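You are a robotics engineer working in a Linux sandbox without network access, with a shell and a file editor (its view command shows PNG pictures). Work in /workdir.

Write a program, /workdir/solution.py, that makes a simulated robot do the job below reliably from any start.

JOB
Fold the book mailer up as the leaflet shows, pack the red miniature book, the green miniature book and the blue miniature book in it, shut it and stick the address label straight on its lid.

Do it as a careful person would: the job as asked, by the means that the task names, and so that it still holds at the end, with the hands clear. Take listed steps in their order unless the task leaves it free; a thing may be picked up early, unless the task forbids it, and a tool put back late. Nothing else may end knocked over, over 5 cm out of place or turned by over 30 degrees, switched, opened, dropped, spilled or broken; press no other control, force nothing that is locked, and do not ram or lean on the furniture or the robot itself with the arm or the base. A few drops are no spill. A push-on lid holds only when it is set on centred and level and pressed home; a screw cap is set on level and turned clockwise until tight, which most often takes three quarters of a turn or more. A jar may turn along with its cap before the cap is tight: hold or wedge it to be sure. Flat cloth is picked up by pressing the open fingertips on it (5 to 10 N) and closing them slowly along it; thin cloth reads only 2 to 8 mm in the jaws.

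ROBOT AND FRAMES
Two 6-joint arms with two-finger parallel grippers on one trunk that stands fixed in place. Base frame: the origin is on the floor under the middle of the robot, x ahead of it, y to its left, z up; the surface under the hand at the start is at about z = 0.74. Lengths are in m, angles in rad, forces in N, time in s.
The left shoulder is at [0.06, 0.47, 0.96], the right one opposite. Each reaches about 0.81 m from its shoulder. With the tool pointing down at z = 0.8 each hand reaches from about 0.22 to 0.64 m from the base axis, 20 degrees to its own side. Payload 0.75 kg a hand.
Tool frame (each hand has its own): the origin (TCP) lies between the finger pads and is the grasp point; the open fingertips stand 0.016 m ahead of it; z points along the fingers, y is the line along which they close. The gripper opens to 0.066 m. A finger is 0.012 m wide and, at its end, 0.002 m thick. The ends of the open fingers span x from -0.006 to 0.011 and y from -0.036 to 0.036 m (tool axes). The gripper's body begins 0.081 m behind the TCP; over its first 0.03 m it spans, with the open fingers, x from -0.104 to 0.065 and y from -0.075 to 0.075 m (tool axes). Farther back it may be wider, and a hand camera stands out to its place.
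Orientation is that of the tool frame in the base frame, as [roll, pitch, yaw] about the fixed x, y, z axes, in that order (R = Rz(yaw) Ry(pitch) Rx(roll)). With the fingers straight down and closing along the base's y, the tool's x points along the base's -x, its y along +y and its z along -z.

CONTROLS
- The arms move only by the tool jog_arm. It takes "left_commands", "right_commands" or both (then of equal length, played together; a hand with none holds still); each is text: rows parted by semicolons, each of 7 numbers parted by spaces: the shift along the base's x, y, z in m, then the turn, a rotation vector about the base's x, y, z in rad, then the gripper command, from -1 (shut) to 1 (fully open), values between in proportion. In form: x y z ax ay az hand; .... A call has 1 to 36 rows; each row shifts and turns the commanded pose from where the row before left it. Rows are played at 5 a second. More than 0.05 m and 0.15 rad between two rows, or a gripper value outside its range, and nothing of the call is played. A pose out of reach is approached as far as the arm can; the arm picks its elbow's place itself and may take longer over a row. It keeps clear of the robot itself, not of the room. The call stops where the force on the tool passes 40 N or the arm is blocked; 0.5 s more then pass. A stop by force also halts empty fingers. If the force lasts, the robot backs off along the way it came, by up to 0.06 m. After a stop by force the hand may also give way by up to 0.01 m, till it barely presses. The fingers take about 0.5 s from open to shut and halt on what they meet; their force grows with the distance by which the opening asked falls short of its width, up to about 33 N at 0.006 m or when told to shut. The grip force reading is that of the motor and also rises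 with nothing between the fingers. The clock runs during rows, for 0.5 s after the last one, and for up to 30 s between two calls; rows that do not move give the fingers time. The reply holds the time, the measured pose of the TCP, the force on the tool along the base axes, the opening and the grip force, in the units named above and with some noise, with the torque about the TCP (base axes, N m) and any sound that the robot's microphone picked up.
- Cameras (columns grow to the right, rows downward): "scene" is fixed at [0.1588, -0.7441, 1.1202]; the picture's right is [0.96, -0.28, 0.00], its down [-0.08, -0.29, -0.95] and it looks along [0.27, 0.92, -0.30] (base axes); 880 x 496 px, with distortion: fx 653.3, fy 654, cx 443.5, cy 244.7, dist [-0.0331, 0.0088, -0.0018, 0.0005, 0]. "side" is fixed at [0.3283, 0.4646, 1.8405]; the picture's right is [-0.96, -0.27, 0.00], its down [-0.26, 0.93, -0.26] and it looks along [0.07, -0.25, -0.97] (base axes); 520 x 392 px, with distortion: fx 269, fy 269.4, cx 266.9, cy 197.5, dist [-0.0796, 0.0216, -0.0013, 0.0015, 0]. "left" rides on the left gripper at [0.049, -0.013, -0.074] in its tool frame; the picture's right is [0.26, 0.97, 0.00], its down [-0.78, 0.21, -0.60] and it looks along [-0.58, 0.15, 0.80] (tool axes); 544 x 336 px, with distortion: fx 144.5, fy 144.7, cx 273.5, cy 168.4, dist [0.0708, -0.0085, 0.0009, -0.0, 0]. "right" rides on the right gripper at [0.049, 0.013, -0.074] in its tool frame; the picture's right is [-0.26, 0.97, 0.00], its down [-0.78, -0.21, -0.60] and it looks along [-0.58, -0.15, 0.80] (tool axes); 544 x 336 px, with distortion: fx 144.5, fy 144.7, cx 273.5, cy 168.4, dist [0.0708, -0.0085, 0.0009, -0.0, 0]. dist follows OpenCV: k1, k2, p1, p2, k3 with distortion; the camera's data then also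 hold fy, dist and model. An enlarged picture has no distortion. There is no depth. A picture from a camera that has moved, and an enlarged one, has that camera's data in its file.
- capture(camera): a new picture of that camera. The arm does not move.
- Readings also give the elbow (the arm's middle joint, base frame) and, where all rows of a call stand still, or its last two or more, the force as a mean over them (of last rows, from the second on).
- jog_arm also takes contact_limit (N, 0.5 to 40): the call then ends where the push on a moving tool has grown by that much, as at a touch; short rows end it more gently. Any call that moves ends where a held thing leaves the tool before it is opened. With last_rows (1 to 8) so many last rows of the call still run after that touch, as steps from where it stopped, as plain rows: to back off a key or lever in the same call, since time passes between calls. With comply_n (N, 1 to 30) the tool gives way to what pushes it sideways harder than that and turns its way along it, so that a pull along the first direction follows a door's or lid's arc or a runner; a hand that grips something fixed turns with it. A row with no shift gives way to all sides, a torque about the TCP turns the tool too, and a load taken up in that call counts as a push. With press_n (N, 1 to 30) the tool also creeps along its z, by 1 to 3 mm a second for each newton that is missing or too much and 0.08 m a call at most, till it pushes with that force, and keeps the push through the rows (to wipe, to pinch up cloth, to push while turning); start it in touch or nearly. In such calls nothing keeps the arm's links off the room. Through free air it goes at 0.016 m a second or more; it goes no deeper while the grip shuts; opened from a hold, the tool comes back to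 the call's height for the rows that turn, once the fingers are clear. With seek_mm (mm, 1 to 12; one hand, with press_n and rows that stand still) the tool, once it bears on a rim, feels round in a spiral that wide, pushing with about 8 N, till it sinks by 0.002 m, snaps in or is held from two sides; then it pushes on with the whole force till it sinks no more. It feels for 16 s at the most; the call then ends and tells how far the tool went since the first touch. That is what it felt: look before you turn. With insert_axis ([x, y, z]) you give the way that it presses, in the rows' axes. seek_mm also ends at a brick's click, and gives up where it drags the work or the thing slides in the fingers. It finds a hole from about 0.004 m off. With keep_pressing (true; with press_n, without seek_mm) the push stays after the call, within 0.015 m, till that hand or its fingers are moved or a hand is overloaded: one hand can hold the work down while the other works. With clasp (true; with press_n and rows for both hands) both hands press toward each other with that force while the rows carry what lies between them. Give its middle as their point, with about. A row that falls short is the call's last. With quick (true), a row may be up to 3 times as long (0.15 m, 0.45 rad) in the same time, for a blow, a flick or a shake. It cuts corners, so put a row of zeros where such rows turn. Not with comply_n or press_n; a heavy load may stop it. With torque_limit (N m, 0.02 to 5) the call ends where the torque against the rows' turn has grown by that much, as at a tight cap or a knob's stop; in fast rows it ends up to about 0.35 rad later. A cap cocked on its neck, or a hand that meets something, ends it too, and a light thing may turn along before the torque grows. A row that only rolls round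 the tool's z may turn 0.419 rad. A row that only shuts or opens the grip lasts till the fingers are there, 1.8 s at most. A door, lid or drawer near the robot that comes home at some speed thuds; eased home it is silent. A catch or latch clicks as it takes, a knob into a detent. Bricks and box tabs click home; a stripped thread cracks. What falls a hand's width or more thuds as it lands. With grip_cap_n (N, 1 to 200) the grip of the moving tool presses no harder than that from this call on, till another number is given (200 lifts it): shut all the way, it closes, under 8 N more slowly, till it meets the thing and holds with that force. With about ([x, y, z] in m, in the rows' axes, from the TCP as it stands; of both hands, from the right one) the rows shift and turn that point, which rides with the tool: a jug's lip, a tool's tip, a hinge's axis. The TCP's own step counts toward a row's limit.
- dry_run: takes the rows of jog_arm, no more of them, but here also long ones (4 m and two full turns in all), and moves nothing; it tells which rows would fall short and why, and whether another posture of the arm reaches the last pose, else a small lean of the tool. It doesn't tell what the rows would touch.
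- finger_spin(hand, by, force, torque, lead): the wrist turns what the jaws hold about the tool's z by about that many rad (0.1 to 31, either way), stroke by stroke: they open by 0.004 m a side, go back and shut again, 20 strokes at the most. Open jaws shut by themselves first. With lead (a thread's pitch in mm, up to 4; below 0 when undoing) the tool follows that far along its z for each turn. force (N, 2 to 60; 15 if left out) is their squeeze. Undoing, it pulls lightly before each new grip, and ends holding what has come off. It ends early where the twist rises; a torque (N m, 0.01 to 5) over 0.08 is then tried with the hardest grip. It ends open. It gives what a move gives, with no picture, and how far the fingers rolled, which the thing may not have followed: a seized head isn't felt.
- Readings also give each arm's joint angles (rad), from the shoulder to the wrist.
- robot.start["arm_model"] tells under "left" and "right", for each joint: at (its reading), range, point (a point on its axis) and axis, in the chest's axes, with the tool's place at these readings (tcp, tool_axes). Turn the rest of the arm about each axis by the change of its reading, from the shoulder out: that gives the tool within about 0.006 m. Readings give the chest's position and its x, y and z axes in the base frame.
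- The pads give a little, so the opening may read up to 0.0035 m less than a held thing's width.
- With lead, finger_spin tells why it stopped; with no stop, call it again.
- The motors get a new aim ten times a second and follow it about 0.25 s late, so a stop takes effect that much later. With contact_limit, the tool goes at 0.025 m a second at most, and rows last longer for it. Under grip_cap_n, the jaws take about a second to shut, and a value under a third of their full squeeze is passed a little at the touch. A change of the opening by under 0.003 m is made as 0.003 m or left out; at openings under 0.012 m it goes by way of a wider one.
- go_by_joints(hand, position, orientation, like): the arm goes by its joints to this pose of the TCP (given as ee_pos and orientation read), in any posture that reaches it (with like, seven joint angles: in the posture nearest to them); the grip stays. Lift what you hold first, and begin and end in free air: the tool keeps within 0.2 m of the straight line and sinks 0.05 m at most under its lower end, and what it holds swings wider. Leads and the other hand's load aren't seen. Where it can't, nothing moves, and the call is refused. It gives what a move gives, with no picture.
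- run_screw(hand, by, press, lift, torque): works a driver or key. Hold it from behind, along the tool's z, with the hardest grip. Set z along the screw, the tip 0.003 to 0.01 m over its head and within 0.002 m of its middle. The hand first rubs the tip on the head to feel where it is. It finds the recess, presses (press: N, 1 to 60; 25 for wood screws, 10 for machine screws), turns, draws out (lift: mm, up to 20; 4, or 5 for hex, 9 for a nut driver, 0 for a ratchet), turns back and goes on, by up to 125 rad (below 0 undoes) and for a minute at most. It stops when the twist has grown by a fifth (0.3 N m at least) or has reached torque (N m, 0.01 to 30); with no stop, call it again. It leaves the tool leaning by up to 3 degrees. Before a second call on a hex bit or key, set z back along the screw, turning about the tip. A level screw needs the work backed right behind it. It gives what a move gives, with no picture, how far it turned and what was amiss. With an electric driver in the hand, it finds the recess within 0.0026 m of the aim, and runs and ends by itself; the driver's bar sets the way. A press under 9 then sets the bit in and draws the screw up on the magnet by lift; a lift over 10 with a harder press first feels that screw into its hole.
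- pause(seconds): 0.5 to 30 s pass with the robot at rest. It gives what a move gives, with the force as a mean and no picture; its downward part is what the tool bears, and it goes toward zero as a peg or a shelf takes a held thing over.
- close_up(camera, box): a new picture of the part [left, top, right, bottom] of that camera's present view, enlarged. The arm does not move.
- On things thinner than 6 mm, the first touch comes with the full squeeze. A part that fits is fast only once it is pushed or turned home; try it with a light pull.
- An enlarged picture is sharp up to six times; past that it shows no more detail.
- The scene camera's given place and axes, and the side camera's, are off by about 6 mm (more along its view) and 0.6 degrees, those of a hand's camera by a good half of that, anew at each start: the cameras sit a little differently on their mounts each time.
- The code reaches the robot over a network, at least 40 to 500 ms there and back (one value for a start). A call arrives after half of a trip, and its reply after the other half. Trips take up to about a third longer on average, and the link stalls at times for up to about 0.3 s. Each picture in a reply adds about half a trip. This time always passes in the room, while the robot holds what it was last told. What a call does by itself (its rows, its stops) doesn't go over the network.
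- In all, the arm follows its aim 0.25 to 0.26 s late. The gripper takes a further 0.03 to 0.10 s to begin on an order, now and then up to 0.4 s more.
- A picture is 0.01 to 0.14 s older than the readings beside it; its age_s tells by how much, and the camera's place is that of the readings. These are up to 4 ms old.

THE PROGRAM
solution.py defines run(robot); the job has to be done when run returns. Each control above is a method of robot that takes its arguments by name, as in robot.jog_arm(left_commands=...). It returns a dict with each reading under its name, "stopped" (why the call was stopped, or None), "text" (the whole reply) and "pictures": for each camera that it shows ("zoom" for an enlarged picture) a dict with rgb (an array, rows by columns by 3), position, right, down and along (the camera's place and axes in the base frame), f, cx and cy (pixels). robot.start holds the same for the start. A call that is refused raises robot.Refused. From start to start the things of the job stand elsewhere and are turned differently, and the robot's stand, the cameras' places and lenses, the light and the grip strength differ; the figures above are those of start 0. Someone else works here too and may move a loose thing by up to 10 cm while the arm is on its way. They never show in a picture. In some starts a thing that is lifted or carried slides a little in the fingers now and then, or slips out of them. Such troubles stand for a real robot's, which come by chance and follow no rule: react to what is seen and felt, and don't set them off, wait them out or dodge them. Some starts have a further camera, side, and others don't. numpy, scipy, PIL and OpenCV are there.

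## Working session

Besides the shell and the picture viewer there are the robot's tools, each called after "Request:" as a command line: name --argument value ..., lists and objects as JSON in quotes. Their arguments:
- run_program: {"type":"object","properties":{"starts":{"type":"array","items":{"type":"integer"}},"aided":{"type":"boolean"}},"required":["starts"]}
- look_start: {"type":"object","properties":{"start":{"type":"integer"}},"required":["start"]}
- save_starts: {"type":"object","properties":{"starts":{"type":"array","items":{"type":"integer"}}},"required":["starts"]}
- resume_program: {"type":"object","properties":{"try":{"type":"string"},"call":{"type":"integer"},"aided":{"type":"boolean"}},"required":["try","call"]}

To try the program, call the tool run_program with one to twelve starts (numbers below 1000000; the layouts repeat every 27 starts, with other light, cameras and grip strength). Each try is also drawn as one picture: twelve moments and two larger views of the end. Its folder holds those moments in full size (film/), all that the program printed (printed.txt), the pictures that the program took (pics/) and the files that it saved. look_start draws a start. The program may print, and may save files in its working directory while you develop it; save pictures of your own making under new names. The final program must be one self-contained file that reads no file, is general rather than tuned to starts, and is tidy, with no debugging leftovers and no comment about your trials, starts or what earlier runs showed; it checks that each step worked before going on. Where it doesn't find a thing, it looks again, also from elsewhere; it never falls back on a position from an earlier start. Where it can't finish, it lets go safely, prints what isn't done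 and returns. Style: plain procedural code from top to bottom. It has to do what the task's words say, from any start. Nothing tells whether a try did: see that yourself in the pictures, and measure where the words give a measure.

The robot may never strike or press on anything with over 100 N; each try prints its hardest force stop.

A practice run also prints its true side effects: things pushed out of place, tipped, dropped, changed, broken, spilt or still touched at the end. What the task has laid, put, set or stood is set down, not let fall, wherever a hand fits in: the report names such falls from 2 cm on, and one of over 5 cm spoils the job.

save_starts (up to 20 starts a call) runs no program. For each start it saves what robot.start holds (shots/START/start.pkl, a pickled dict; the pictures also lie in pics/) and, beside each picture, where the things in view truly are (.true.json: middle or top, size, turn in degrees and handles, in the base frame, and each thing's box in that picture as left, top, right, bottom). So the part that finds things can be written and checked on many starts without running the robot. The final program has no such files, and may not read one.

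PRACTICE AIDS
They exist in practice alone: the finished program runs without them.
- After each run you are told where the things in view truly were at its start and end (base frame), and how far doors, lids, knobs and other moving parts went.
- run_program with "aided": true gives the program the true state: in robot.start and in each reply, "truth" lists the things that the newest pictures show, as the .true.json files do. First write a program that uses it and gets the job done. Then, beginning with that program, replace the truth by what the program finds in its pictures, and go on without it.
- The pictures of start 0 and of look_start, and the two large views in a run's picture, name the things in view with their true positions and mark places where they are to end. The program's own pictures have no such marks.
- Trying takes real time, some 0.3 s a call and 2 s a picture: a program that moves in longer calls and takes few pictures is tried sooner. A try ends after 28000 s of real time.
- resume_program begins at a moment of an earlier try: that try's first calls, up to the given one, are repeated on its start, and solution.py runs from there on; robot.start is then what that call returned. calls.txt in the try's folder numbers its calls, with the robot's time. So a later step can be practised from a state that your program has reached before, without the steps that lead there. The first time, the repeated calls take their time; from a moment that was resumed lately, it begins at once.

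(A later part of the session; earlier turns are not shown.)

```bash
cd /workdir && cat dev/n_label.py dev/y_run.py dev/a_head.py dev/doc.txt
```

```text
# ---------------------------------------------------------------- the label

LABEL_VIEWS = [(0.32, -0.30, 5), (0.26, -0.24, 0), (0.38, -0.38, 10), (0.42, -0.22, 15)]
LABEL_CORNER = np.array([21.0, -35.5])
LABEL_AT = np.array([8.0, 0.0])
LABEL_DROOP = 3.3
LABEL_TWIST = 1.5
LID_TOP = TABLE + 65 * MM


def see_label(pic, middle, reach):
    """Look for the label on its feeder and note where they are; False if it is not seen."""
    place = find_rectangle([pic], 'white', LABEL, level(TABLE + FEEDER_HEIGHT), middle, reach)
    if place is not None:
        body = place + np.r_[about_z(place[2])[:2, 1] * 43 * MM, 0]
        S['things'].update(label=dict(place=place, size=np.r_[LABEL * MM, FEEDER_HEIGHT]),
                           feeder=dict(place=body, size=np.array([0.12, 0.118, FEEDER_HEIGHT])))
    return place is not None


def find_label():
    for x, y, lean in LABEL_VIEWS:
        go({'right': (np.array([x, y, 1.0]), pointing(0, lean), OPEN)})
        if see_label(look('right'), (0.36, -0.33), 0.2):
            return
    raise Trouble('the label was not found')


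def label_grip(place):
    """The fingertips' place on the label's free corner, the tool's axes, and its heading relative to the label."""
    corner = np.r_[place[:2], TABLE + FEEDER_HEIGHT] + about_z(place[2]) @ np.r_[LABEL_CORNER, 0] * MM
    ways = [(1.5 * abs(heading - 176) + abs(pitch - 12), heading, pitch) for heading in range(152, 197, 3) for pitch in range(6, 37, 3)]
    for _, heading, pitch in sorted(ways):
        R = pointing(np.degrees(place[2]) + heading, 90 - pitch, 90)
        if all(comfortable('right', corner - R @ TIP + shift, R) for shift in (0 * UP, -32 * MM * R[:, 2], 60 * MM * UP)):
            return corner, R, heading
    raise Trouble('the label is out of reach')


def take_label():
    """Peel the label off its feeder by the free corner; returns the tool's heading relative to it."""
    def at(back=0, up=0, gap=24):
        return corner - back * MM * R[:, 2] + up * MM * UP - R @ TIP, R, gap * MM, FREE

    if 'label' not in S['things']:
        find_label()
    place = S['things']['label']['place']
    go({'right': (np.r_[place[:2] - [0.02, 0], TABLE + 0.16], pointing(0, 0), OPEN)})
    if not see_label(look('right'), place[:2], 0.13):
        find_label()
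    corner, R, heading = label_grip(S['things']['label']['place'])
    print('   label grip', heading, R[2, 2].round(2))  # DEV
    go({'right': at(32)}, True)
    move('right', at(), speed=0.04)
    settle(['right'])
    S['held']['right'] = at(gap=0)
    move('right', at(gap=8), *[at(gap=0)] * 3, at(0, 30, 0), speed=0.03)
    move('right', at(0, 60, 0), speed=0.08)
    del S['things']['label']
    return heading


def with_label(grip, height, gap=0, out=0):
    """The pose that holds the label over its place, or so far aside; the grip is a heading and a point on the label."""
    axes = pointing(grip[0], 76, 90)
    return pose('right', (*LABEL_AT + grip[1] + (out - 3, 1), height), axes, gap, lower_finger(axes))


def on_label(u, v, height, force=0):
    return pose('left', (-u, v, height), pointing(150, 28, 60), push=(0, 0, -force))


def dab(u, v, height, gap, force=0):
    return pose('left', (-u, v, height), pointing(90, 14, 180), gap, push=(0, 0, -force))


def label_stances(hand):
    return [(hand, with_label((176, LABEL_CORNER), *x)) for x in [(125,), (84,), (84, 12, 45)]] + [('left', target) for target in (
        on_label(-40, 30, 120), on_label(3, 32, 65), dab(10, 35, 90, 40), dab(10, -33, 64, 40), dab(-10, 0, 150, 66))]


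def label_over_lid(surface):
    """Look down for the label on a surface over the lid: its u and v in mm and its turn in degrees, or None."""
    yaws = S['box'][2] + np.radians(np.arange(-40, 41, 4))
    place = find_rectangle([look('left')], 'white', LABEL, surface, S['box'][:2], 0.05, yaws)
    print('   label seen', None if place is None else np.r_[across_mailer(place), np.degrees(place[2] - S['box'][2])])  # DEV
    snap('left')  # DEV
    return None if place is None else (across_mailer(place), np.degrees(place[2] - S['box'][2]))


def true_grip(grip):
    """Look how the label really sits in the fingers; returns that grip."""
    p, R = true_pose('right', S['q']['right'])
    corner, ahead = p + R @ TIP, unit(R[:, 2] * [1, 1, 0])
    tilt = turn(cross(ahead, R[:, 2]))

    def hanging(xy):
        along = (xy - corner[:2]) @ box_frame()[1][:2, 1]
        return corner + np.concatenate([xy - corner[:2], -LABEL_DROOP * along[..., None] ** 2], -1) @ tilt.T

    seen = label_over_lid(hanging)
    if seen is None:
        raise Trouble('the label is not in the hand')
    middle, skew = seen
    return grip[0] - skew + LABEL_TWIST, (across_mailer(corner) - middle) @ about_z(np.radians(skew))[:2, :2]


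def lay_label():
    """Lay the label on the lid, and hold its far end down while the fingers let go of it."""
    grip = take_label(), LABEL_CORNER
    S['load']['right'] = np.array([[-40, 0, 35, 45]]) * MM
    go({'right': with_label(grip, 125)})
    S['load']['right'] = NO_LOAD
    go({'left': dab(-10, 0, 160, 66)})
    confirm()
    move('right', with_label(grip, 105))
    settle(['right'])
    grip = true_grip(grip)
    print('   label held', grip)  # DEV
    go({'left': on_label(-40, 30, 120)})
    move('right', with_label(grip, 105))
    settle(['right'])
    move('right', with_label(grip, 84), speed=0.02)
    move('left', on_label(3, 32, 80), on_label(3, 32, 66), speed=0.05)
    del S['held']['right']
    press('left', on_label(3, 32, 65, 8), speed=0.05)
    move('right', *[with_label(grip, 84, 12)] * 3, with_label(grip, 84, 12, 40), speed=0.02)
    unload('left', rise=40)


def label_on_lid():
    park('right')
    go({'left': dab(10, 0, 135, 66)})
    locate(untouched=True)
    return label_over_lid(level(LID_TOP))


def stick_label():
    """Lay the label on the lid, unless it lies there already, and press it on all over."""
    bring(label_stances, ['right'])
    if 'label' in S['things'] or not label_on_lid():
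        park('left')
        lay_label()
    seen = label_on_lid()
    if seen is None:
        raise Trouble('the label is not on the lid')
    middle, skew = seen
    spots = [middle + about_z(np.radians(skew))[:2, 1] * v for v in np.linspace(35, -33, 6)]
    for gap in (38, 0):
        move('left', dab(*spots[0], 85, gap), speed=0.1)
        press('left', *[dab(*spot, height, gap, force) for spot in spots
                        for height, force in [(72, 0), (64, 0), (64, 10), (64, 10), (64, 0), (72, 0)]], speed=0.06)
        unload('left')
    seen = label_on_lid()
    if seen is None:
        raise Trouble('the label has not stayed on the lid')
    if abs(seen[1]) > 6:
        print('the label is stuck on %.0f degrees askew' % abs(seen[1]))
    S['labelled'] = True
    park(*HANDS)
    locate('lid')


# ---------------------------------------------------------------- the job

TRIES = 4
NEAREST_WALL = 0.62


def next_step():
    """What is to be done next, by how the mailer was last seen: a name, a function and its arguments."""
    if not any(fold(hand + part) > 25 for hand in HANDS for part in (' back ear', ' front ear', ' outer')):
        if fold('back') < 22:
            return 'raise the back wall', raise_back
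        if fold('front') < 60:
            return 'raise the front wall', raise_front
        if fold('back') < 58 or S['pressed']['back'] < 3 and not back_creased():
            return 'crease the back wall', crease_back
    for hand in HANDS:
        if wall_closed(hand):
            continue
        if fold(hand + ' outer') > 40 or fold(hand + ' inner') > 35:
            return 'roll the %s wall in' % hand, roll_flap, hand
        if -6 < fold(hand + ' wing') < 30:
            return 'bend the %s wing back' % hand, bend_wing, hand
        for wall in ('back', 'front'):
            if fold('%s %s ear' % (hand, wall)) < 78:
                return 'fold the %s %s ear in' % (hand, wall), fold_ear, hand, wall
        return 'raise the %s wall' % hand, raise_flap, hand
    for colour in COLOURS:
        if colour not in S['packed']:
            return 'pack the %s book' % colour, pack_book, colour
    if fold('lid') < 18:
        for hand in HANDS:
            if fold(hand + ' wing') < 80:
                return 'fold the %s wing in' % hand, fold_wing, hand
        return 'shut the lid', close_lid
    if fold('lid') < 60:
        return 'open the half-shut lid', open_lid
    if not lid_shut():
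        return 'press the lid home', press_home
    if not S['labelled']:
        return 'stick the label on', stick_label
    return None


def put_back(hand):
    """Set what a hand carries down where it was taken from."""
    if hand in S['held']:
        p, R, gap, _ = S['held'].pop(hand)
        P, Q = aimed(hand)[:2]
        move(hand, (np.r_[P[:2], max(P[2], TABLE + 0.11)], Q, gap, FREE), speed=0.06)
        go({hand: (p + 45 * MM * UP, R)})
        press(hand, (p, R, gap, FREE))


def back_off(hand):
    """From wherever a hand is: set its load down, open it a little if it pinches, draw it back, and wait beside the mailer."""
    pinching = jaws(hand) > 1.2 and S['grip'][hand] < (jaws(hand) + 2) * MM or hand in S['held']
    gap = min(jaws(hand) + 22, OPEN / MM) if pinching else S['grip'][hand] / MM
    for action in (lambda: put_back(hand), lambda: let_go(hand, gap, 0), lambda: limit_grip(hand, FULL_GRIP), lambda: withdraw(hand, 60),
                   lambda: S['load'].update({hand: NO_LOAD}), lambda: S['pinch'].pop(hand, None), lambda: park(hand)):
        try:
            action()
        except (Trouble, S['robot'].Refused) as trouble:
            print('the %s hand, backing off: %s' % (hand, trouble))


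def stand_back():
    """Take both hands off the work, the one that holds it down last."""
    for hand in sorted(HANDS, key=lambda hand: (hand in S['pinch'], np.linalg.norm(S['push'][hand]))):
        if np.linalg.norm(parked(hand)[0] - aimed(hand)[0]) > 25 * MM:
            back_off(hand)


def look_afresh():
    """Find the mailer's place and every crease that may have changed, from higher up and with all cameras if need be."""
    sides = [hand + part for hand in HANDS if not wall_closed(hand) for part in (' outer', ' back ear', ' front ear')]
    loose = ['base'] + ['back', 'front'] * (len(sides) == 6) + (sides or ['lid', 'left wing', 'right wing'])
    for height in (230, 200):
        try:
            return locate(*loose)
        except Trouble:
            go({hand: pose(hand, (230, -20, height), pointing(180, 15), 66) for hand in HANDS})
            S['box'], S['folds'] = search_mailer(views_of(S['lens']), S['box'], S['folds'], loose)[:2]
    return locate(*loose)


def start_job(robot):
    S.clear()
    S.update(things={}, folds={}, swept=set(), packed={}, pressed=dict(left=0, right=0, back=0, lid=0), labelled=False, wall=NEAREST_WALL)
    start_arms(robot)
    start_cameras(robot.start)
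    survey()
    set_gauge()  # DEV
    S['nearest'] = S['box'][0] - 0.05
    find_label()
    find_books(COLOURS)
    note_board()


def work():
    """Do step after step, each a few times if need be, till the job is done."""
    tries = {}
    while next_step():
        name, step, *arguments = next_step()
        tries[name] = tries.get(name, 0) + 1
        if tries[name] > TRIES:
            raise Trouble('could not ' + name)
        announce(name, tries[name])  # DEV
        print(name)  # TIDY
        try:
            step(*arguments)
        except (Trouble, S['robot'].Refused) as trouble:
            print('trying to %s: %s' % (name, trouble))
            stand_back()
            look_afresh()


def not_done():
    """What is left of the job, in words."""
    parts = [('fold the mailer up', all(map(wall_closed, HANDS))), *[('pack the %s book' % colour, colour in S['packed']) for colour in COLOURS],
             ('shut the lid', lid_shut()), ('stick the label on', S['labelled'])]
    return ', '.join(part for part, done in parts if not done)


def run(robot):
    try:
        start_job(robot)
        work()
        print('done: the mailer is folded, packed, shut and labelled')
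    except Exception as trouble:
        print('giving up:', trouble)
        if 'nearest' in S:
            stand_back()
        print('not done:', not_done())
import re

import numpy as np
import cv2
from scipy.ndimage import map_coordinates
from scipy.optimize import least_squares, minimize
from scipy.spatial import cKDTree
from scipy.spatial.transform import Rotation

MM = 0.001
TABLE = 0.74
HANDS = ('left', 'right')
SIDE = {'left': -1, 'right': 1}
OTHER = {'left': 'right', 'right': 'left'}
UP = np.array([0.0, 0.0, 1.0])


class Trouble(Exception):
    """A step that could not be completed."""


def turn(vector):
    """Rotation matrix of a rotation vector."""
    return cv2.Rodrigues(np.array(vector, float))[0]


def turn_of(matrix):
    return Rotation.from_matrix(matrix).as_rotvec()


def about_z(angle):
    return turn([0, 0, angle])


def unit(v):
    v = np.asarray(v, float)
    return v / np.linalg.norm(v, axis=-1, keepdims=True)


def cross(a, b):
    return a[..., [1, 2, 0]] * b[..., [2, 0, 1]] - a[..., [2, 0, 1]] * b[..., [1, 2, 0]]

"""Fold the book mailer up, pack three books in it, shut it and stick the address label on its lid.

The arms and their cameras are first calibrated on the flat blank. From then on a hinged model of the mailer is fitted
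to the hand cameras' pictures before and after each step, and the next step is chosen by the folds that are seen.
"""
```

```bash
cd /workdir && cat dev/l_pack.py; diff -r old/dev109 dev | head -120
```

```text
# ---------------------------------------------------------------- packing the books

PACKING_LEAN = 18
SLOTS = {'red': 59, 'green': -59, 'blue': 0}
BOOK_VIEWS = [(0.36, 0.44, 8), (0.48, 0.46, 20), (0.30, 0.50, 0), (0.42, 0.28, 20)]


def comfortable(hand, p, R):
    """Whether a tool pose lies well within the arm's reach, clear of the mailer, the room's wall and the robot itself."""
    middles, wrist = p + HAND_BALLS[:, :3] @ R.T, p - 0.2 * R[:, 2] - S['model'][hand]['point'][1]
    gaps = np.min([to_thing(middles, ROBOT_STAND), to_card(middles), S['wall'] - middles[:, 1]], 0) - HAND_BALLS[:, 3]
    if gaps.min() < 11 * MM or np.linalg.norm(wrist) > 0.585 or np.linalg.norm(wrist + 0.09 * UP) < 0.155:
        return False
    try:
        q = posture(hand, p, R)
    except Trouble:
        return False
    return q[4] > 0.2 and abs(q[5]) < 2.98


def lies_inside(place):
    return to_thing(np.r_[place[:2], TABLE], dict(place=S['box'], size=np.array([0.17, 0.07, 0.01]))) < 0


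def across_mailer(place):
    """A place's u and v on the mailer, in mm."""
    return (place - S['box'])[:2] @ about_z(S['box'][2])[:2, :2] / MM


def book_top(place):
    """The height of a book's top, by what it lies on."""
    if lies_inside(place):
        return TABLE + 2 * HALF + BOOK[2] * MM
    on_board = 'board' not in S['things'] or to_thing(np.r_[place[:2], TABLE], S['things']['board']) < 0
    return TABLE + BOARD_HEIGHT * on_board + BOOK[2] * MM


def note_book(colour, place):
    S['things'][colour] = dict(place=place, size=np.r_[BOOK[:2] * MM, book_top(place) - TABLE])


def see_book(pics, colour, middle, reach):
    """Look for a book in pictures and note where it lies; False if it is not seen."""
    place = middle
    for within in (reach, 0.02):
        place = find_rectangle(pics, colour, BOOK[:2], level(book_top(place)), place[:2], within)
        if place is None:
            return False
    note_book(colour, place)
    return True


def see_wall(pic):
    """Note how far to the left the room's wall is, if the table's wooden rim that runs along it shows in a picture."""
    rim = np.clip((colours(pic)[2] - 0.17) / 0.05, -1, 1) * (arm_depth(pic) > 1)
    place, score = find_shape([(pic, rim)], [CORNERS * [0.4, 0.02]], level(TABLE), (0.46, 0.56), (0.46, 0.8), 4 * MM, [0])
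    if score > 1:
        S['wall'] = place[1] + 15 * MM


def find_books(wanted):
    """Look over the table, from several places if need be, till the wanted books are found."""
    pics = []
    for hand, (x, y, lean) in [('left', view) for view in BOOK_VIEWS] + [('right', (0.36, -0.1, 15)), ('left', (0.3, 0.12, 0))]:
        if hand == 'right' or y < 0.2:
            park(OTHER[hand])
        go({hand: (np.array([x, y, 1.0]), pointing(0, lean), OPEN)})
        pics.append(look(hand))
        see_wall(pics[-1])
        if len(pics) > 1:
            wanted = [colour for colour in wanted if not see_book(pics, colour, np.array([0.48, 0.25]), np.array([0.32, 0.5]))]
        if not wanted:
            return
    raise Trouble('the %s book was not found' % wanted[0])


def note_board():
    """The board that the books lie on in a row."""
    middles = np.array([S['things'][colour]['place'][:2] for colour in COLOURS])
    along = np.linalg.svd(middles - middles.mean(0))[2][0]
    S['things']['board'] = dict(place=np.r_[middles.mean(0), np.arctan2(along[1], along[0])], size=np.array([0.32, 0.12, BOARD_HEIGHT]))


def book_grip(top, yaw):
    """A hand and its tool's axes across a book, as near as the arm allows to those that it is packed with."""
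    ways = [(abs(lean - PACKING_LEAN) + 1.2 * abs(skew) + 2 * abs(tilt), end, lean, skew, tilt) for end in (90, -90)
            for lean in (18, 24, 12, 6, 0) for skew in (0, 5, -5, 10, -10) for tilt in (0, 5, -5)]
    for hand in HANDS:
        for _, end, lean, skew, tilt in sorted(ways):
            azimuth = np.degrees(yaw) + end + skew
            R = turn(about_z(np.radians(azimuth))[:, 0] * np.radians(tilt)) @ pointing(azimuth, lean, 180)
            if all(comfortable(hand, top + height * MM * UP - R @ TIP, R) for height in (-10, 60)):
                return hand, R
    raise Trouble('a book is out of reach')


def take_book(colour, depth):
    """Pick a book up across its width, with the fingertips so many mm below its top; returns the hand."""
    def at(height, gap=OPEN):
        return top + height * MM * UP - R @ TIP, R, gap, FREE

    seen_by = None
    for _ in range(6):
        place = S['things'][colour]['place']
        top = np.r_[place[:2], book_top(place)]
        hand, R = book_grip(top, place[2])
        if hand == seen_by and np.linalg.norm(aimed(hand)[0] - at(60)[0]) + 0.05 * np.linalg.norm(turn_of(R @ aimed(hand)[1].T)) < 20 * MM:
            break
        park(*[other for other in HANDS if other != hand])
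        go({hand: at(60)})
        seen_by = hand if see_book([look(hand)], colour, place, 0.13) else find_books([colour])
    else:
        raise Trouble('the %s book cannot be made out' % colour)
    del S['things'][colour]
    move(hand, at(8), speed=0.1)
    settle([hand])
    move(hand, at(-depth), speed=0.04)
    settle([hand], tries=1)
    limit_grip(hand, 22)
    S['held'][hand] = at(-depth, 0)
    move(hand, *[at(-depth, 0)] * 5, at(15, 0), speed=0.05)
    move(hand, at(45, 0), speed=0.15)
    S['load'][hand] = np.array([[*(R.T @ (about_z(place[2]) @ [x, y, depth - 8]) + TIP / MM), 13] for x in (-17, 17) for y in (-29, 0, 29)]) * MM
    check_book(hand)
    return hand


def check_book(hand):
    print('   grip %.1f' % jaws(hand))  # DEV
    if not 45 < jaws(hand) < 59:
        del S['held'][hand]
        raise Trouble('the book is not in the hand')


def in_mailer(hand, u, height, gap, force=0, v=0):
    """A pose in the open mailer; u counts to the right for either hand."""
    return pose(hand, (u * SIDE[hand], v, height), pointing(90, PACKING_LEAN, 180), gap, push=(0, 0, -force))


def pack_stances(hand):
    return [(hand, in_mailer(hand, u, height, 54)) for u in (-32, 32) for height in (10, 100)] + [
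        (hand, in_mailer(hand, u, 100, 66, v=-22)) for u in (-20, 20)]


def lay_book(hand, u, height, gap):
    """Lower the held book into the mailer till the fingertips are at a height, and let go of it."""
    for _ in range(3):
        go({hand: in_mailer(hand, u, 100, 0)})
        check_book(hand)
        if locate(untouched=True) < 10 * MM:
            break
    move(hand, in_mailer(hand, u, 100, 0), in_mailer(hand, u, height + 20, 0), speed=0.08)
    settle([hand])
    move(hand, in_mailer(hand, u, height, 0), speed=0.04)
    del S['held'][hand]
    S['load'][hand] = NO_LOAD
    move(hand, *[in_mailer(hand, u, height, gap)] * 4, in_mailer(hand, u, 32, gap), speed=0.06)
    limit_grip(hand, FULL_GRIP)


def push_book(hand, start, end, v):
    """Push a book along the mailer's floor with the shut fingers."""
    def behind(u, height, spare=0):
        return in_mailer(hand, side * (u - BOOK[0] / 2 - 6 - spare), height, 0, v=np.clip(v + 8 - side, 0, 13))

    side, start, end = np.sign(end), start * np.sign(end), abs(end)
    move(hand, behind(start, 85, 10), behind(start, 32, 10), behind(start, 10, 10), speed=0.08)
    settle([hand], tries=1)
    follow(hand, lambda u: behind(u, 10), start - 8, end, speed=0.03)
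    move(hand, behind(end, 12, 6), behind(end, 30, 10), speed=0.08)


def draw_book(hand, u, by, v):
    """Draw a book back from the side wall with the fingertips pressed on it."""
    def on_book(drawn, height=20, force=5):
        return in_mailer(hand, np.sign(u) * (abs(u) - 16 - drawn), height, 0, force, np.clip(v, -5, 10))

    move(hand, on_book(0, 85, 0), on_book(0, 26, 0), speed=0.08)
    settle([hand], tries=1)
    move(hand, on_book(0, force=0), on_book(0), speed=0.03)
    follow(hand, on_book, 0, by + 1, speed=0.02)
    unload(hand)


def look_in(hand, colour, u):
    """Look down into the mailer for a book near u: its u and v in mm, and how far it reaches to either side."""
    move(hand, in_mailer(hand, u / 3, 85, S['grip'][hand] / MM), in_mailer(hand, u / 3, 100, 66, v=-22), speed=0.15)
    locate(untouched=True)
    o, B = box_frame()
    pics, top = [look(hand)], level(book_top(S['box']))
    place = find_rectangle(pics, colour, BOOK[:2], top, (o + u * MM * B[:, 0])[:2], 0.04, S['box'][2] + np.radians(np.arange(-24, 25, 4)))
    if place is None:
        place = find_rectangle(pics, colour, BOOK[:2], top, o[:2], 0.08, ANY_TURN)
    if place is None or not lies_inside(place):
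        raise Trouble('the %s book is not in the mailer' % colour)
    u, v = across_mailer(place)
    skew = place[2] - S['box'][2]
    print('   book', colour, np.round([u, v, (np.degrees(skew) + 90) % 180 - 90], 1), true_books())  # DEV
    return u, v, np.abs([np.cos(skew), np.sin(skew)]) @ BOOK[:2] / 2


def seat_book(hand, colour, u):
    """Bring a book to its end of the floor; returns the u of its inner edge."""
    side, aim = np.sign(SLOTS[colour]), abs(SLOTS[colour])
    for attempt in range(4):
        u, v, half = look_in(hand, colour, u)
        short = min(abs(SLOTS[colour]), 89 - half) - side * u
        if attempt == 3 or half > 38 or short < 2.5:
            return u - side * half
        aim += 0.8 * short * (short < 14)
        push_book(hand, u, side * aim, v)
        u = SLOTS[colour]


def tuck_book(hand, colour):
    """Draw an end book up to the middle one, out of the way of the lid's wing."""
    u = SLOTS[colour]
    for _ in range(3):
        u, v, half = look_in(hand, colour, u)
        if abs(u) + half < 85:
            return
        draw_book(hand, u, abs(u) + half - 83, v)


def pack_book(colour):
    """Lay a book on the mailer's floor: the first two are pushed to the ends, the last goes between them."""
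    slot = SLOTS[colour]
    if colour not in S['things']:
        find_books([colour])
    hand, inside = 'left', lies_inside(S['things'][colour]['place'])
    if inside:
        u = across_mailer(S['things'].pop(colour)['place'])[0]
    else:
        u = np.sign(slot) * 28 if slot else np.clip(np.mean(list(S['packed'].values())), -6, 6)
    bring(pack_stances, [hand])
    park(OTHER[hand])
    if hand in S['pinch']:
        let_go(hand)
    if inside:
        go({hand: in_mailer(hand, 0, 100, 66)})
    else:
        hand = take_book(colour, 10 if slot else 7)
        lay_book(hand, u, *((8, 61) if slot else (22, 59)))
    if slot:
        S['packed'][colour] = seat_book(hand, colour, u)
    else:
        S['packed'][colour] = look_in(hand, colour, u)[0]
        for neighbour in COLOURS[:2]:
            tuck_book(hand, neighbour)
diff -r old/dev109/d_way.py dev/d_way.py
9d8
< TABLE_END = 0.67
40c39
<     """For each row, how far the arm is from the mailer, the other arm, the table, its left end and what stands on it."""
---
>     """For each row, how far the arm is from the mailer, the other arm, the room's wall, the table and what stands on it."""
43c42
<     gaps = [to_card(middles) - 3 * MM, middles[..., 2] - TABLE, TABLE_END - middles[..., 1], to_thing(middles, ROBOT_STAND) - 10 * MM,
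---
>     gaps = [to_card(middles) - 3 * MM, middles[..., 2] - TABLE, S['wall'] - middles[..., 1], to_thing(middles, ROBOT_STAND) - 10 * MM,
diff -r old/dev109/l_pack.py dev/l_pack.py
7c7
< BOOK_VIEWS = [(0.36, 0.44, 8), (0.48, 0.46, 20), (0.30, 0.56, 0), (0.42, 0.28, 20)]
---
> BOOK_VIEWS = [(0.36, 0.44, 8), (0.48, 0.46, 20), (0.30, 0.50, 0), (0.42, 0.28, 20)]
11c11
<     """Whether a tool pose lies well within the arm's reach, clear of the mailer, the table's left end and the robot itself."""
---
>     """Whether a tool pose lies well within the arm's reach, clear of the mailer, the room's wall and the robot itself."""
13c13
<     gaps = np.min([to_thing(middles, ROBOT_STAND), to_card(middles), TABLE_END + 0.03 - middles[:, 1]], 0) - HAND_BALLS[:, 3]
---
>     gaps = np.min([to_thing(middles, ROBOT_STAND), to_card(middles), S['wall'] - middles[:, 1]], 0) - HAND_BALLS[:, 3]
54a55,62
> def see_wall(pic):
>     """Note how far to the left the room's wall is, if the table's wooden rim that runs along it shows in a picture."""
>     rim = np.clip((colours(pic)[2] - 0.17) / 0.05, -1, 1) * (arm_depth(pic) > 1)
>     place, score = find_shape([(pic, rim)], [CORNERS * [0.4, 0.02]], level(TABLE), (0.46, 0.56), (0.46, 0.8), 4 * MM, [0])
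>     if score > 1:
>         S['wall'] = place[1] + 15 * MM
> 
> 
62a71
>         see_wall(pics[-1])
diff -r old/dev109/y_run.py dev/y_run.py
5a6
> NEAREST_WALL = 0.62
89c90
<     S.update(things={}, folds={}, swept=set(), packed={}, pressed=dict(left=0, right=0, back=0, lid=0), labelled=False)
---
>     S.update(things={}, folds={}, swept=set(), packed={}, pressed=dict(left=0, right=0, back=0, lid=0), labelled=False, wall=NEAREST_WALL)
diff -r old/dev109/z_dev.py dev/z_dev.py
50c50
<         S.update(min(states, key=off) if len(states) > 1 else states[0]); S['robot'] = robot; NCALL[0] = S['ncall']; unslim(); S.setdefault('swept', set(PANELS)); S['pressed'].setdefault('lid', 0); S['pressed'].setdefault('back', 1)
---
>         S.update(min(states, key=off) if len(states) > 1 else states[0]); S['robot'] = robot; NCALL[0] = S['ncall']; unslim(); S.setdefault('swept', set(PANELS)); S['pressed'].setdefault('lid', 0); S['pressed'].setdefault('back', 1); S.setdefault('wall', 0.647)
```

```bash
cd /workdir; ls pics tmp | head -150
```

```text
pics:

tmp:
a.png
b.png
big.py
bk.py
bk2.py
books.py
cal.pkl
cal.py
cal2.py
col.py
col2.py
col3.py
d0.png
d1.png
d2.png
d3.png
d4.png
d5.png
d6.png
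e1.py
e1.txt
e2.py
e2.txt
ed.py
env.py
ev.py
ev2.py
ev_a.txt
ev_b.txt
feas.py
fr.py
gather.py
geo.py
grips.py
inview.py
kin.py
l.txt
lab1.py
lab2.py
lay.py
loc.py
logs.py
m0.png
m1.png
m2.png
m21.txt
m25.txt
m3.txt
m5.txt
m7.txt
m9.txt
margins.py
margins.txt
mock
mont.py
moves.py
msk.py
o1
o1.txt
o2
o2.txt
p0.png
p1.png
p2.png
p3.png
pnp.py
q.py
r.txt
rec.py
rect_raw.png
rim.py
s0.png
s1.png
s1.py
s10.png
s11.png
s12.png
s13.png
s14.png
s16.png
s17.png
s18.png
s19.png
s2.png
s2.py
s20.png
s21.png
s22.png
s23.png
s24.png
s25.png
s3.png
s3.py
s4.png
s4.py
s5.png
s5.py
s6.png
s6.py
s7.png
s7.py
s8.png
s8.py
s9.png
s9.py
shots_all.pkl
stages.pkl
stay.py
stay.txt
stay1.txt
stiff.py
sv.py
t.py
t1.py
t2.py
t3.py
t4.py
th.py
top.py
tr.sh
view.py
wall.py
```

View /workdir/start0/pics/000_scene.png

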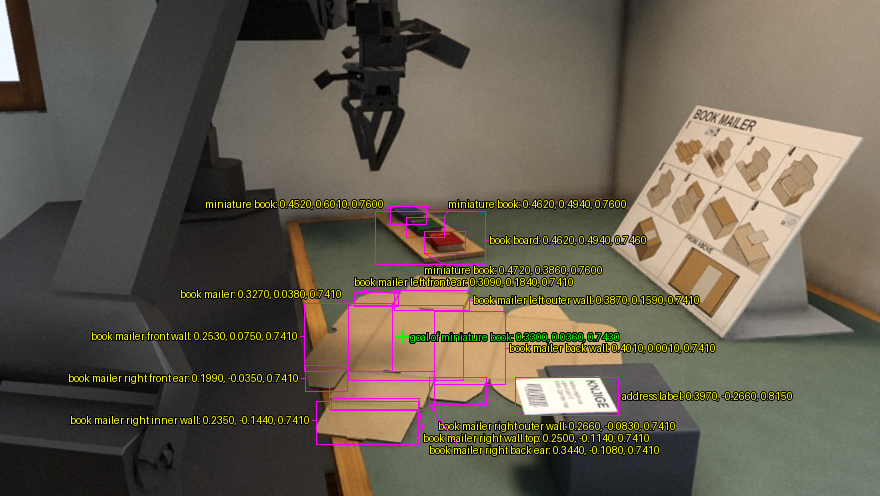

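```bash
cd /workdir && ls runs/110_start100 | head; ls runs/110_start100/pics | wc -l; cat runs/110_start100/printed.txt; grep -n -i "stop" runs/110_start100/calls.txt | head; tail -3 runs/110_start100/calls.txt | cut -c1-200; ls runs/110_start100/pics | grep left.png | tail -40 | tr '\n' ' '
```

```text
calls.txt
film
film.png
pics
printed.txt
solution.py
356
raise the back wall
raise the front wall
crease the back wall
fold the left back ear in
fold the left front ear in
raise the left wall
roll the left wall in
bend the right wing back
fold the right back ear in
fold the right front ear in
raise the right wall
roll the right wall in
pack the red book
pack the green book
pack the blue book
fold the left wing in
fold the right wing in
shut the lid
stick the label on
done: the mailer is folded, packed, shut and labelled
630 1088.2 s jog_arm
631 1088.3 s close_up
632 1088.5 s close_up
326_left.png 332_left.png 339_left.png 345_left.png 348_left.png 357_left.png 361_left.png 364_left.png 394_left.png 405_left.png 416_left.png 418_left.png 424_left.png 426_left.png 431_left.png 433_left.png 437_left.png 449_left.png 458_left.png 460_left.png 468_left.png 470_left.png 472_left.png 483_left.png 491_left.png 493_left.png 495_left.png 497_left.png 505_left.png 507_left.png 509_left.png 511_left.png 518_left.png 520_left.png 532_left.png 547_left.png 554_left.png 659_left.png 672_left.png 684_left.png 
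```

```bash
cd /workdir && cat dev/b_arm.py
```

```text
# ---------------------------------------------------------------- arms

JOINTS = [0, 1, 3, 4, 5, 6]
TIP = np.array([0.0035, 0.0, 0.017])
OPEN = 0.066
FRICTION = np.radians([0.22, 0.75, 0.5, 0.2, 0.25, 0.2])
SAG = np.radians([0.0, 0.125, 0.06, 0.2, 0.2, 0.0])
STIFFNESS = np.array([72.0, 235.0, 275.0, 45.0, 108.0, 10.0])
PIVOT = np.array([0.35, 0.0, TABLE])
FREE = np.zeros(3)
FULL_GRIP = 200
NO_LOAD = np.zeros((0, 4))
S = {}


def chain(hand, q):
    """Tool pose, joint points and joint axes that the motors' angles q stand for."""
    m = S['model'][hand]
    R, t, points, axes = np.eye(3), np.zeros(3), [], []
    for a, p, dq in zip(m['axis'], m['point'], q - m['at']):
        axes.append(R @ a)
        points.append(R @ p + t)
        r = turn(a * dq)
        t, R = t + R @ (p - r @ p), R @ r
    return R @ m['tcp'] + t, R @ m['tool'], np.array(points), np.array(axes)


def solve(hand, p, R, q):
    """Motor angles near q for a read pose; None where it is out of reach."""
    q = q.copy()
    for _ in range(60):
        P, Q, points, axes = chain(hand, q)
        e = np.r_[p - P, 0.2 * turn_of(R @ Q.T)]
        if np.abs(e).max() < 2e-6:
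            return q
        J = np.c_[cross(axes, P - points), 0.2 * axes].T
        dq = np.linalg.solve(J.T @ J + 1e-7 * np.eye(6), J.T @ e)
        q += dq * min(1.0, 0.3 / np.abs(dq).max())
    return None


def true_pose(hand, q, cal=None):
    """Tool pose at the motor angles q, corrected by the calibration."""
    cal = S['cal'][hand] if cal is None else cal
    p, R = chain(hand, q + cal[:6])[:2]
    B = turn(cal[9:12])
    return B @ (p - PIVOT) + PIVOT + cal[6:9], B @ R


def true_solve(hand, p, R, q):
    cal = S['cal'][hand]
    B = turn(cal[9:12])
    q = solve(hand, B.T @ (p - PIVOT - cal[6:9]) + PIVOT, B.T @ R, q + cal[:6])
    if q is None:
        return None
    q -= cal[:6]
    low, high = S['model'][hand]['range'].T
    return q if np.all((q > low + 0.03) & (q < high - 0.03)) else None


def weight_torque(hand, q):
    p, R, points, axes = chain(hand, q)
    masses = [(0.8, (points[1] + points[2]) / 2, 1), (0.85, points[3], 2), (0.25, points[4], 3),
              (0.7, p - 0.11 * R[:, 2] - 0.015 * R[:, 0], 5)]
    torque = np.zeros(6)
    for mass, centre, last in masses:
        torque[:last + 1] += (cross(centre - points, -9.8 * mass * UP) * axes).sum(1)[:last + 1]
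    return torque


def take_readings(reply):
    S['reply'] = reply
    for hand in HANDS:
        p = np.array(reply[hand + '_ee_pos'])
        R = Rotation.from_euler('xyz', reply[hand + '_orientation']).as_matrix()
        q = np.array(reply[hand + '_joint angles'])[JOINTS]
        fine = solve(hand, p, R, q)
        S['q'][hand] = fine if fine is not None and np.abs(fine - q).max() < 0.01 else q
        S['read'][hand] = (p, R)


def start_arms(robot):
    start = robot.start
    S.update(robot=robot, model={}, q={}, read={}, aim={}, command={}, way={}, trim={}, cal={}, grip={}, cap={}, push={},
             load={}, pinch={}, held={}, reset=set(), unsure=set(), clicks=0)
    for hand in HANDS:
        m = start['arm_model'][hand]
        U, _, V = np.linalg.svd(np.array(m['tool_axes']).T)
        chest = np.array(start['chest position']).round(3)
        S['model'][hand] = dict(axis=unit(np.array(m['axis'])[JOINTS]), point=np.array(m['point'])[JOINTS] + chest,
                                at=np.array(m['at'])[JOINTS], range=np.array(m['range'])[JOINTS],
                                tcp=np.array(m['tcp']) + chest, tool=U @ V)
        S['cal'][hand] = np.zeros(18)
        S['way'][hand] = np.zeros(6)
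        S['trim'][hand] = np.zeros((2, 6))
        S['grip'][hand], S['cap'][hand], S['push'][hand], S['load'][hand] = OPEN, FULL_GRIP, FREE, NO_LOAD
    take_readings(start)


def jump(hand, q):
    """Go to the motor angles q by the joints, through free air."""
    p, R = chain(hand, q)[:2]
    like = np.zeros(7)
    like[JOINTS] = q
    take_readings(S['robot'].go_by_joints(hand=hand, position=p.tolist(), like=like.tolist(),
                                          orientation=Rotation.from_matrix(R).as_euler('xyz').tolist()))
    S['command'][hand], S['aim'][hand] = (p, R), q.copy()
    S['way'][hand] = np.zeros(6)


def levers(hand, q):
    """Joint torques for each newton that the fingertips push with, along the base's axes."""
    p, R, points, axes = chain(hand, q)
    return cross(axes, p + R @ TIP - points)


def lead(hand, q, way, push):
    """How far the command has to lead the angles q against weight and friction, and to push."""
    trim = S['trim'][hand]
    return (-SAG * weight_torque(hand, q) + way * FRICTION + (trim[1] * (1 + way) + trim[0] * (1 - way)) / 2
            + levers(hand, q) @ push / STIFFNESS)


def row_text(hand, q, gap, push):
    """One row of a jog, from where the command stands to the motor angles q."""
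    S['way'][hand] = np.clip(S['way'][hand] + (q - S['aim'][hand]) / np.radians(0.08), -1, 1)
    p, R = chain(hand, q + lead(hand, q, S['way'][hand], push))[:2]
    p0, R0 = S['command'][hand]
    shift, spin = p - p0, turn_of(R @ R0.T)
    part = 1 / max(1.0, np.linalg.norm(shift) / 0.049, np.linalg.norm(spin) / 0.149)
    shift, spin = (shift * part).round(6), (spin * part).round(6)
    S['command'][hand], S['aim'][hand] = (p0 + shift, turn(spin) @ R0), q
    S['grip'][hand], S['push'][hand] = gap, push
    return ' '.join('%.6f' % x for x in [*shift, *spin, 2 * gap / OPEN - 1])


def play(tracks, **options):
    """Play rows of (motor angles, opening, push) for one hand or both; returns why it stopped, or None."""
    count, first = max(len(rows) for rows in tracks.values()), 0
    while first < count:
        part = range(first, min(count, first + 36))
        playing = dict(tracks)
        for hand in S['reset'] if not options else ():
            playing.setdefault(hand, [(S['aim'][hand], S['grip'][hand], S['push'][hand])])
        reply = S['robot'].jog_arm(**{hand + '_commands': ';'.join(row_text(hand, *rows[min(k, len(rows) - 1)]) for k in part)
                                      for hand, rows in playing.items()}, **options)
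        take_readings(reply)
        S['clicks'] += 'click' in reply['text']
        S['reset'] -= set(playing)
        short = [hand for hand in playing if hand + ' hand out of reach' in reply['text']]
        why = reply['stopped'] or (short and 'the %s hand falls short' % short[0]) or None
        for hand in (HANDS if reply['stopped'] else short):
            S['command'][hand] = S['read'][hand]
            S['unsure'].add(hand)
            if hand in tracks or hand in short:
                S['aim'][hand], S['way'][hand], S['push'][hand] = S['q'][hand].copy(), np.zeros(6), FREE
            else:
                S['reset'].add(hand)
        if why and 'left the tool' in why:
            first += int(re.search(r'row (\d+)', why).group(1))
            first -= first == count and len(part) > 1
        elif why:
            return why
        else:
            first += 36
    return None


def recover(hand):
    """In free air after a stop: give the arm a command that is known exactly."""
    if hand in S['unsure']:
        q = S['q'][hand].copy()
        try:
            jump(hand, q + lead(hand, q, np.zeros(6), FREE))
        except S['robot'].Refused:
            print('   refused')  # DEV
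            return
        S['aim'][hand], S['push'][hand] = q, FREE
        S['unsure'].discard(hand)


def settle(hands, within=0.7 * MM, tries=3):
    """In free air: correct the commands until the hands stand where they were sent."""
    for attempt in range(tries + 1):
        late = {}
        for hand in hands:
            aim, q = S['aim'][hand], S['q'][hand]
            miss = aim - q
            for j in np.flatnonzero(np.abs(S['way'][hand]) > 0.99):
                S['trim'][hand][int(S['way'][hand][j] > 0), j] += np.clip(0.7 * miss[j], -0.006, 0.006)
            if np.linalg.norm(chain(hand, aim)[0] - chain(hand, q)[0]) > within and attempt < tries:
                S['way'][hand] = np.where(np.abs(miss) > np.radians(0.06), np.sign(miss), S['way'][hand])
                late[hand] = [(aim, S['grip'][hand], FREE)] * 2
        if not late or play(late):
            return


def glide(hand, poses, speed=0.04, spin=0.5):
    """Rows that lead in straight lines through true tool poses (place, axes, opening, push), at speed m/s."""
    q = S['aim'][hand]
    p0, R0 = true_pose(hand, q)
    gap0, push0 = S['grip'][hand], S['push'][hand]
    rows = []
    for p, R, gap, push in poses:
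        swing = turn_of(R @ R0.T)
        n = max(1, int(np.ceil(5 * max(np.linalg.norm(p - p0) / speed, np.linalg.norm(swing) / spin,
                                       np.linalg.norm(push - push0) / 30) - 0.01)))
        for f in np.arange(1, n + 1) / n:
            q = true_solve(hand, p0 + f * (p - p0), turn(f * swing) @ R0, q)
            if q is None:
                raise Trouble('the %s hand cannot reach %s' % (hand, np.round(p, 3)))
            rows.append((q, gap0 + f * (gap - gap0), push0 + f * (push - push0)))
        p0, R0, gap0, push0 = p, R, gap, push
    return rows


def posture(hand, p, R):
    """Motor angles for a true tool pose, with the wrist bent downward."""
    shoulder = S['model'][hand]['point'][1]
    wrist = p - 0.2 * R[:, 2] - shoulder
    best = None
    for roll in (0.0, 1.3, -1.3):
        for twist in (0.0, 2.0, -2.0):
            seed = np.array([np.arctan2(wrist[1], wrist[0]) * SIDE[hand], 0.3, 1.4, roll, 1.0, twist])
            q = true_solve(hand, p, R, seed)
            if q is not None and q[4] > 0 and (best is None or abs(q[3]) < abs(best[3]) - 0.01):
                best = q
        if best is not None:
            return best
    raise Trouble('the %s hand cannot reach %s' % (hand, np.round(p, 3)))


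def swing(hand, q0, q1, gap):
    """Rows through free air: the tool goes straight while the wrist's joints turn evenly."""
    p0, p = true_pose(hand, q0)[0], true_pose(hand, q1)[0]
    fine = []
    for f in np.linspace(0, 1, 25):
        q = q0 + f * (q1 - q0)
        for _ in range(3):
            P, _, points, axes = chain(hand, q)
            J = cross(axes, P - points)[:3].T
            e = p0 + f * (p - p0) - true_pose(hand, q)[0]
            q[:3] += np.linalg.solve(J.T @ J + 1e-4 * np.eye(3), J.T @ e)
        fine.append(q)
    fine = np.array(fine)
    poses = [chain(hand, q)[:2] for q in fine]
    cost = [max(np.linalg.norm(b[0] - a[0]) / 0.03, np.linalg.norm(turn_of(b[1] @ a[1].T)) / 0.125, np.abs(dq).max() / 0.2)
            for a, b, dq in zip(poses, poses[1:], np.diff(fine, axis=0))]
    run = np.r_[0, np.cumsum(cost)] + np.arange(25) * 1e-6
    n = int(np.ceil(run[-1]))
    marks = np.r_[np.arange(1, n) / n, 1 - 0.4 / n, 1 - 0.1 / n, 1] * run[-1]
    return [(np.array([np.interp(m, run, fine[:, j]) for j in range(6)]), gap, FREE) for m in marks]


def pointing(azimuth, lean, roll=0.0):
    """Tool axes: fingers down, leaning toward the azimuth, rolled about themselves (degrees)."""
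    a, l, r = np.radians([azimuth, lean, roll])
    return about_z(a) @ turn([0, -l, 0]) @ np.diag([-1.0, 1.0, -1.0]) @ about_z(r)
```

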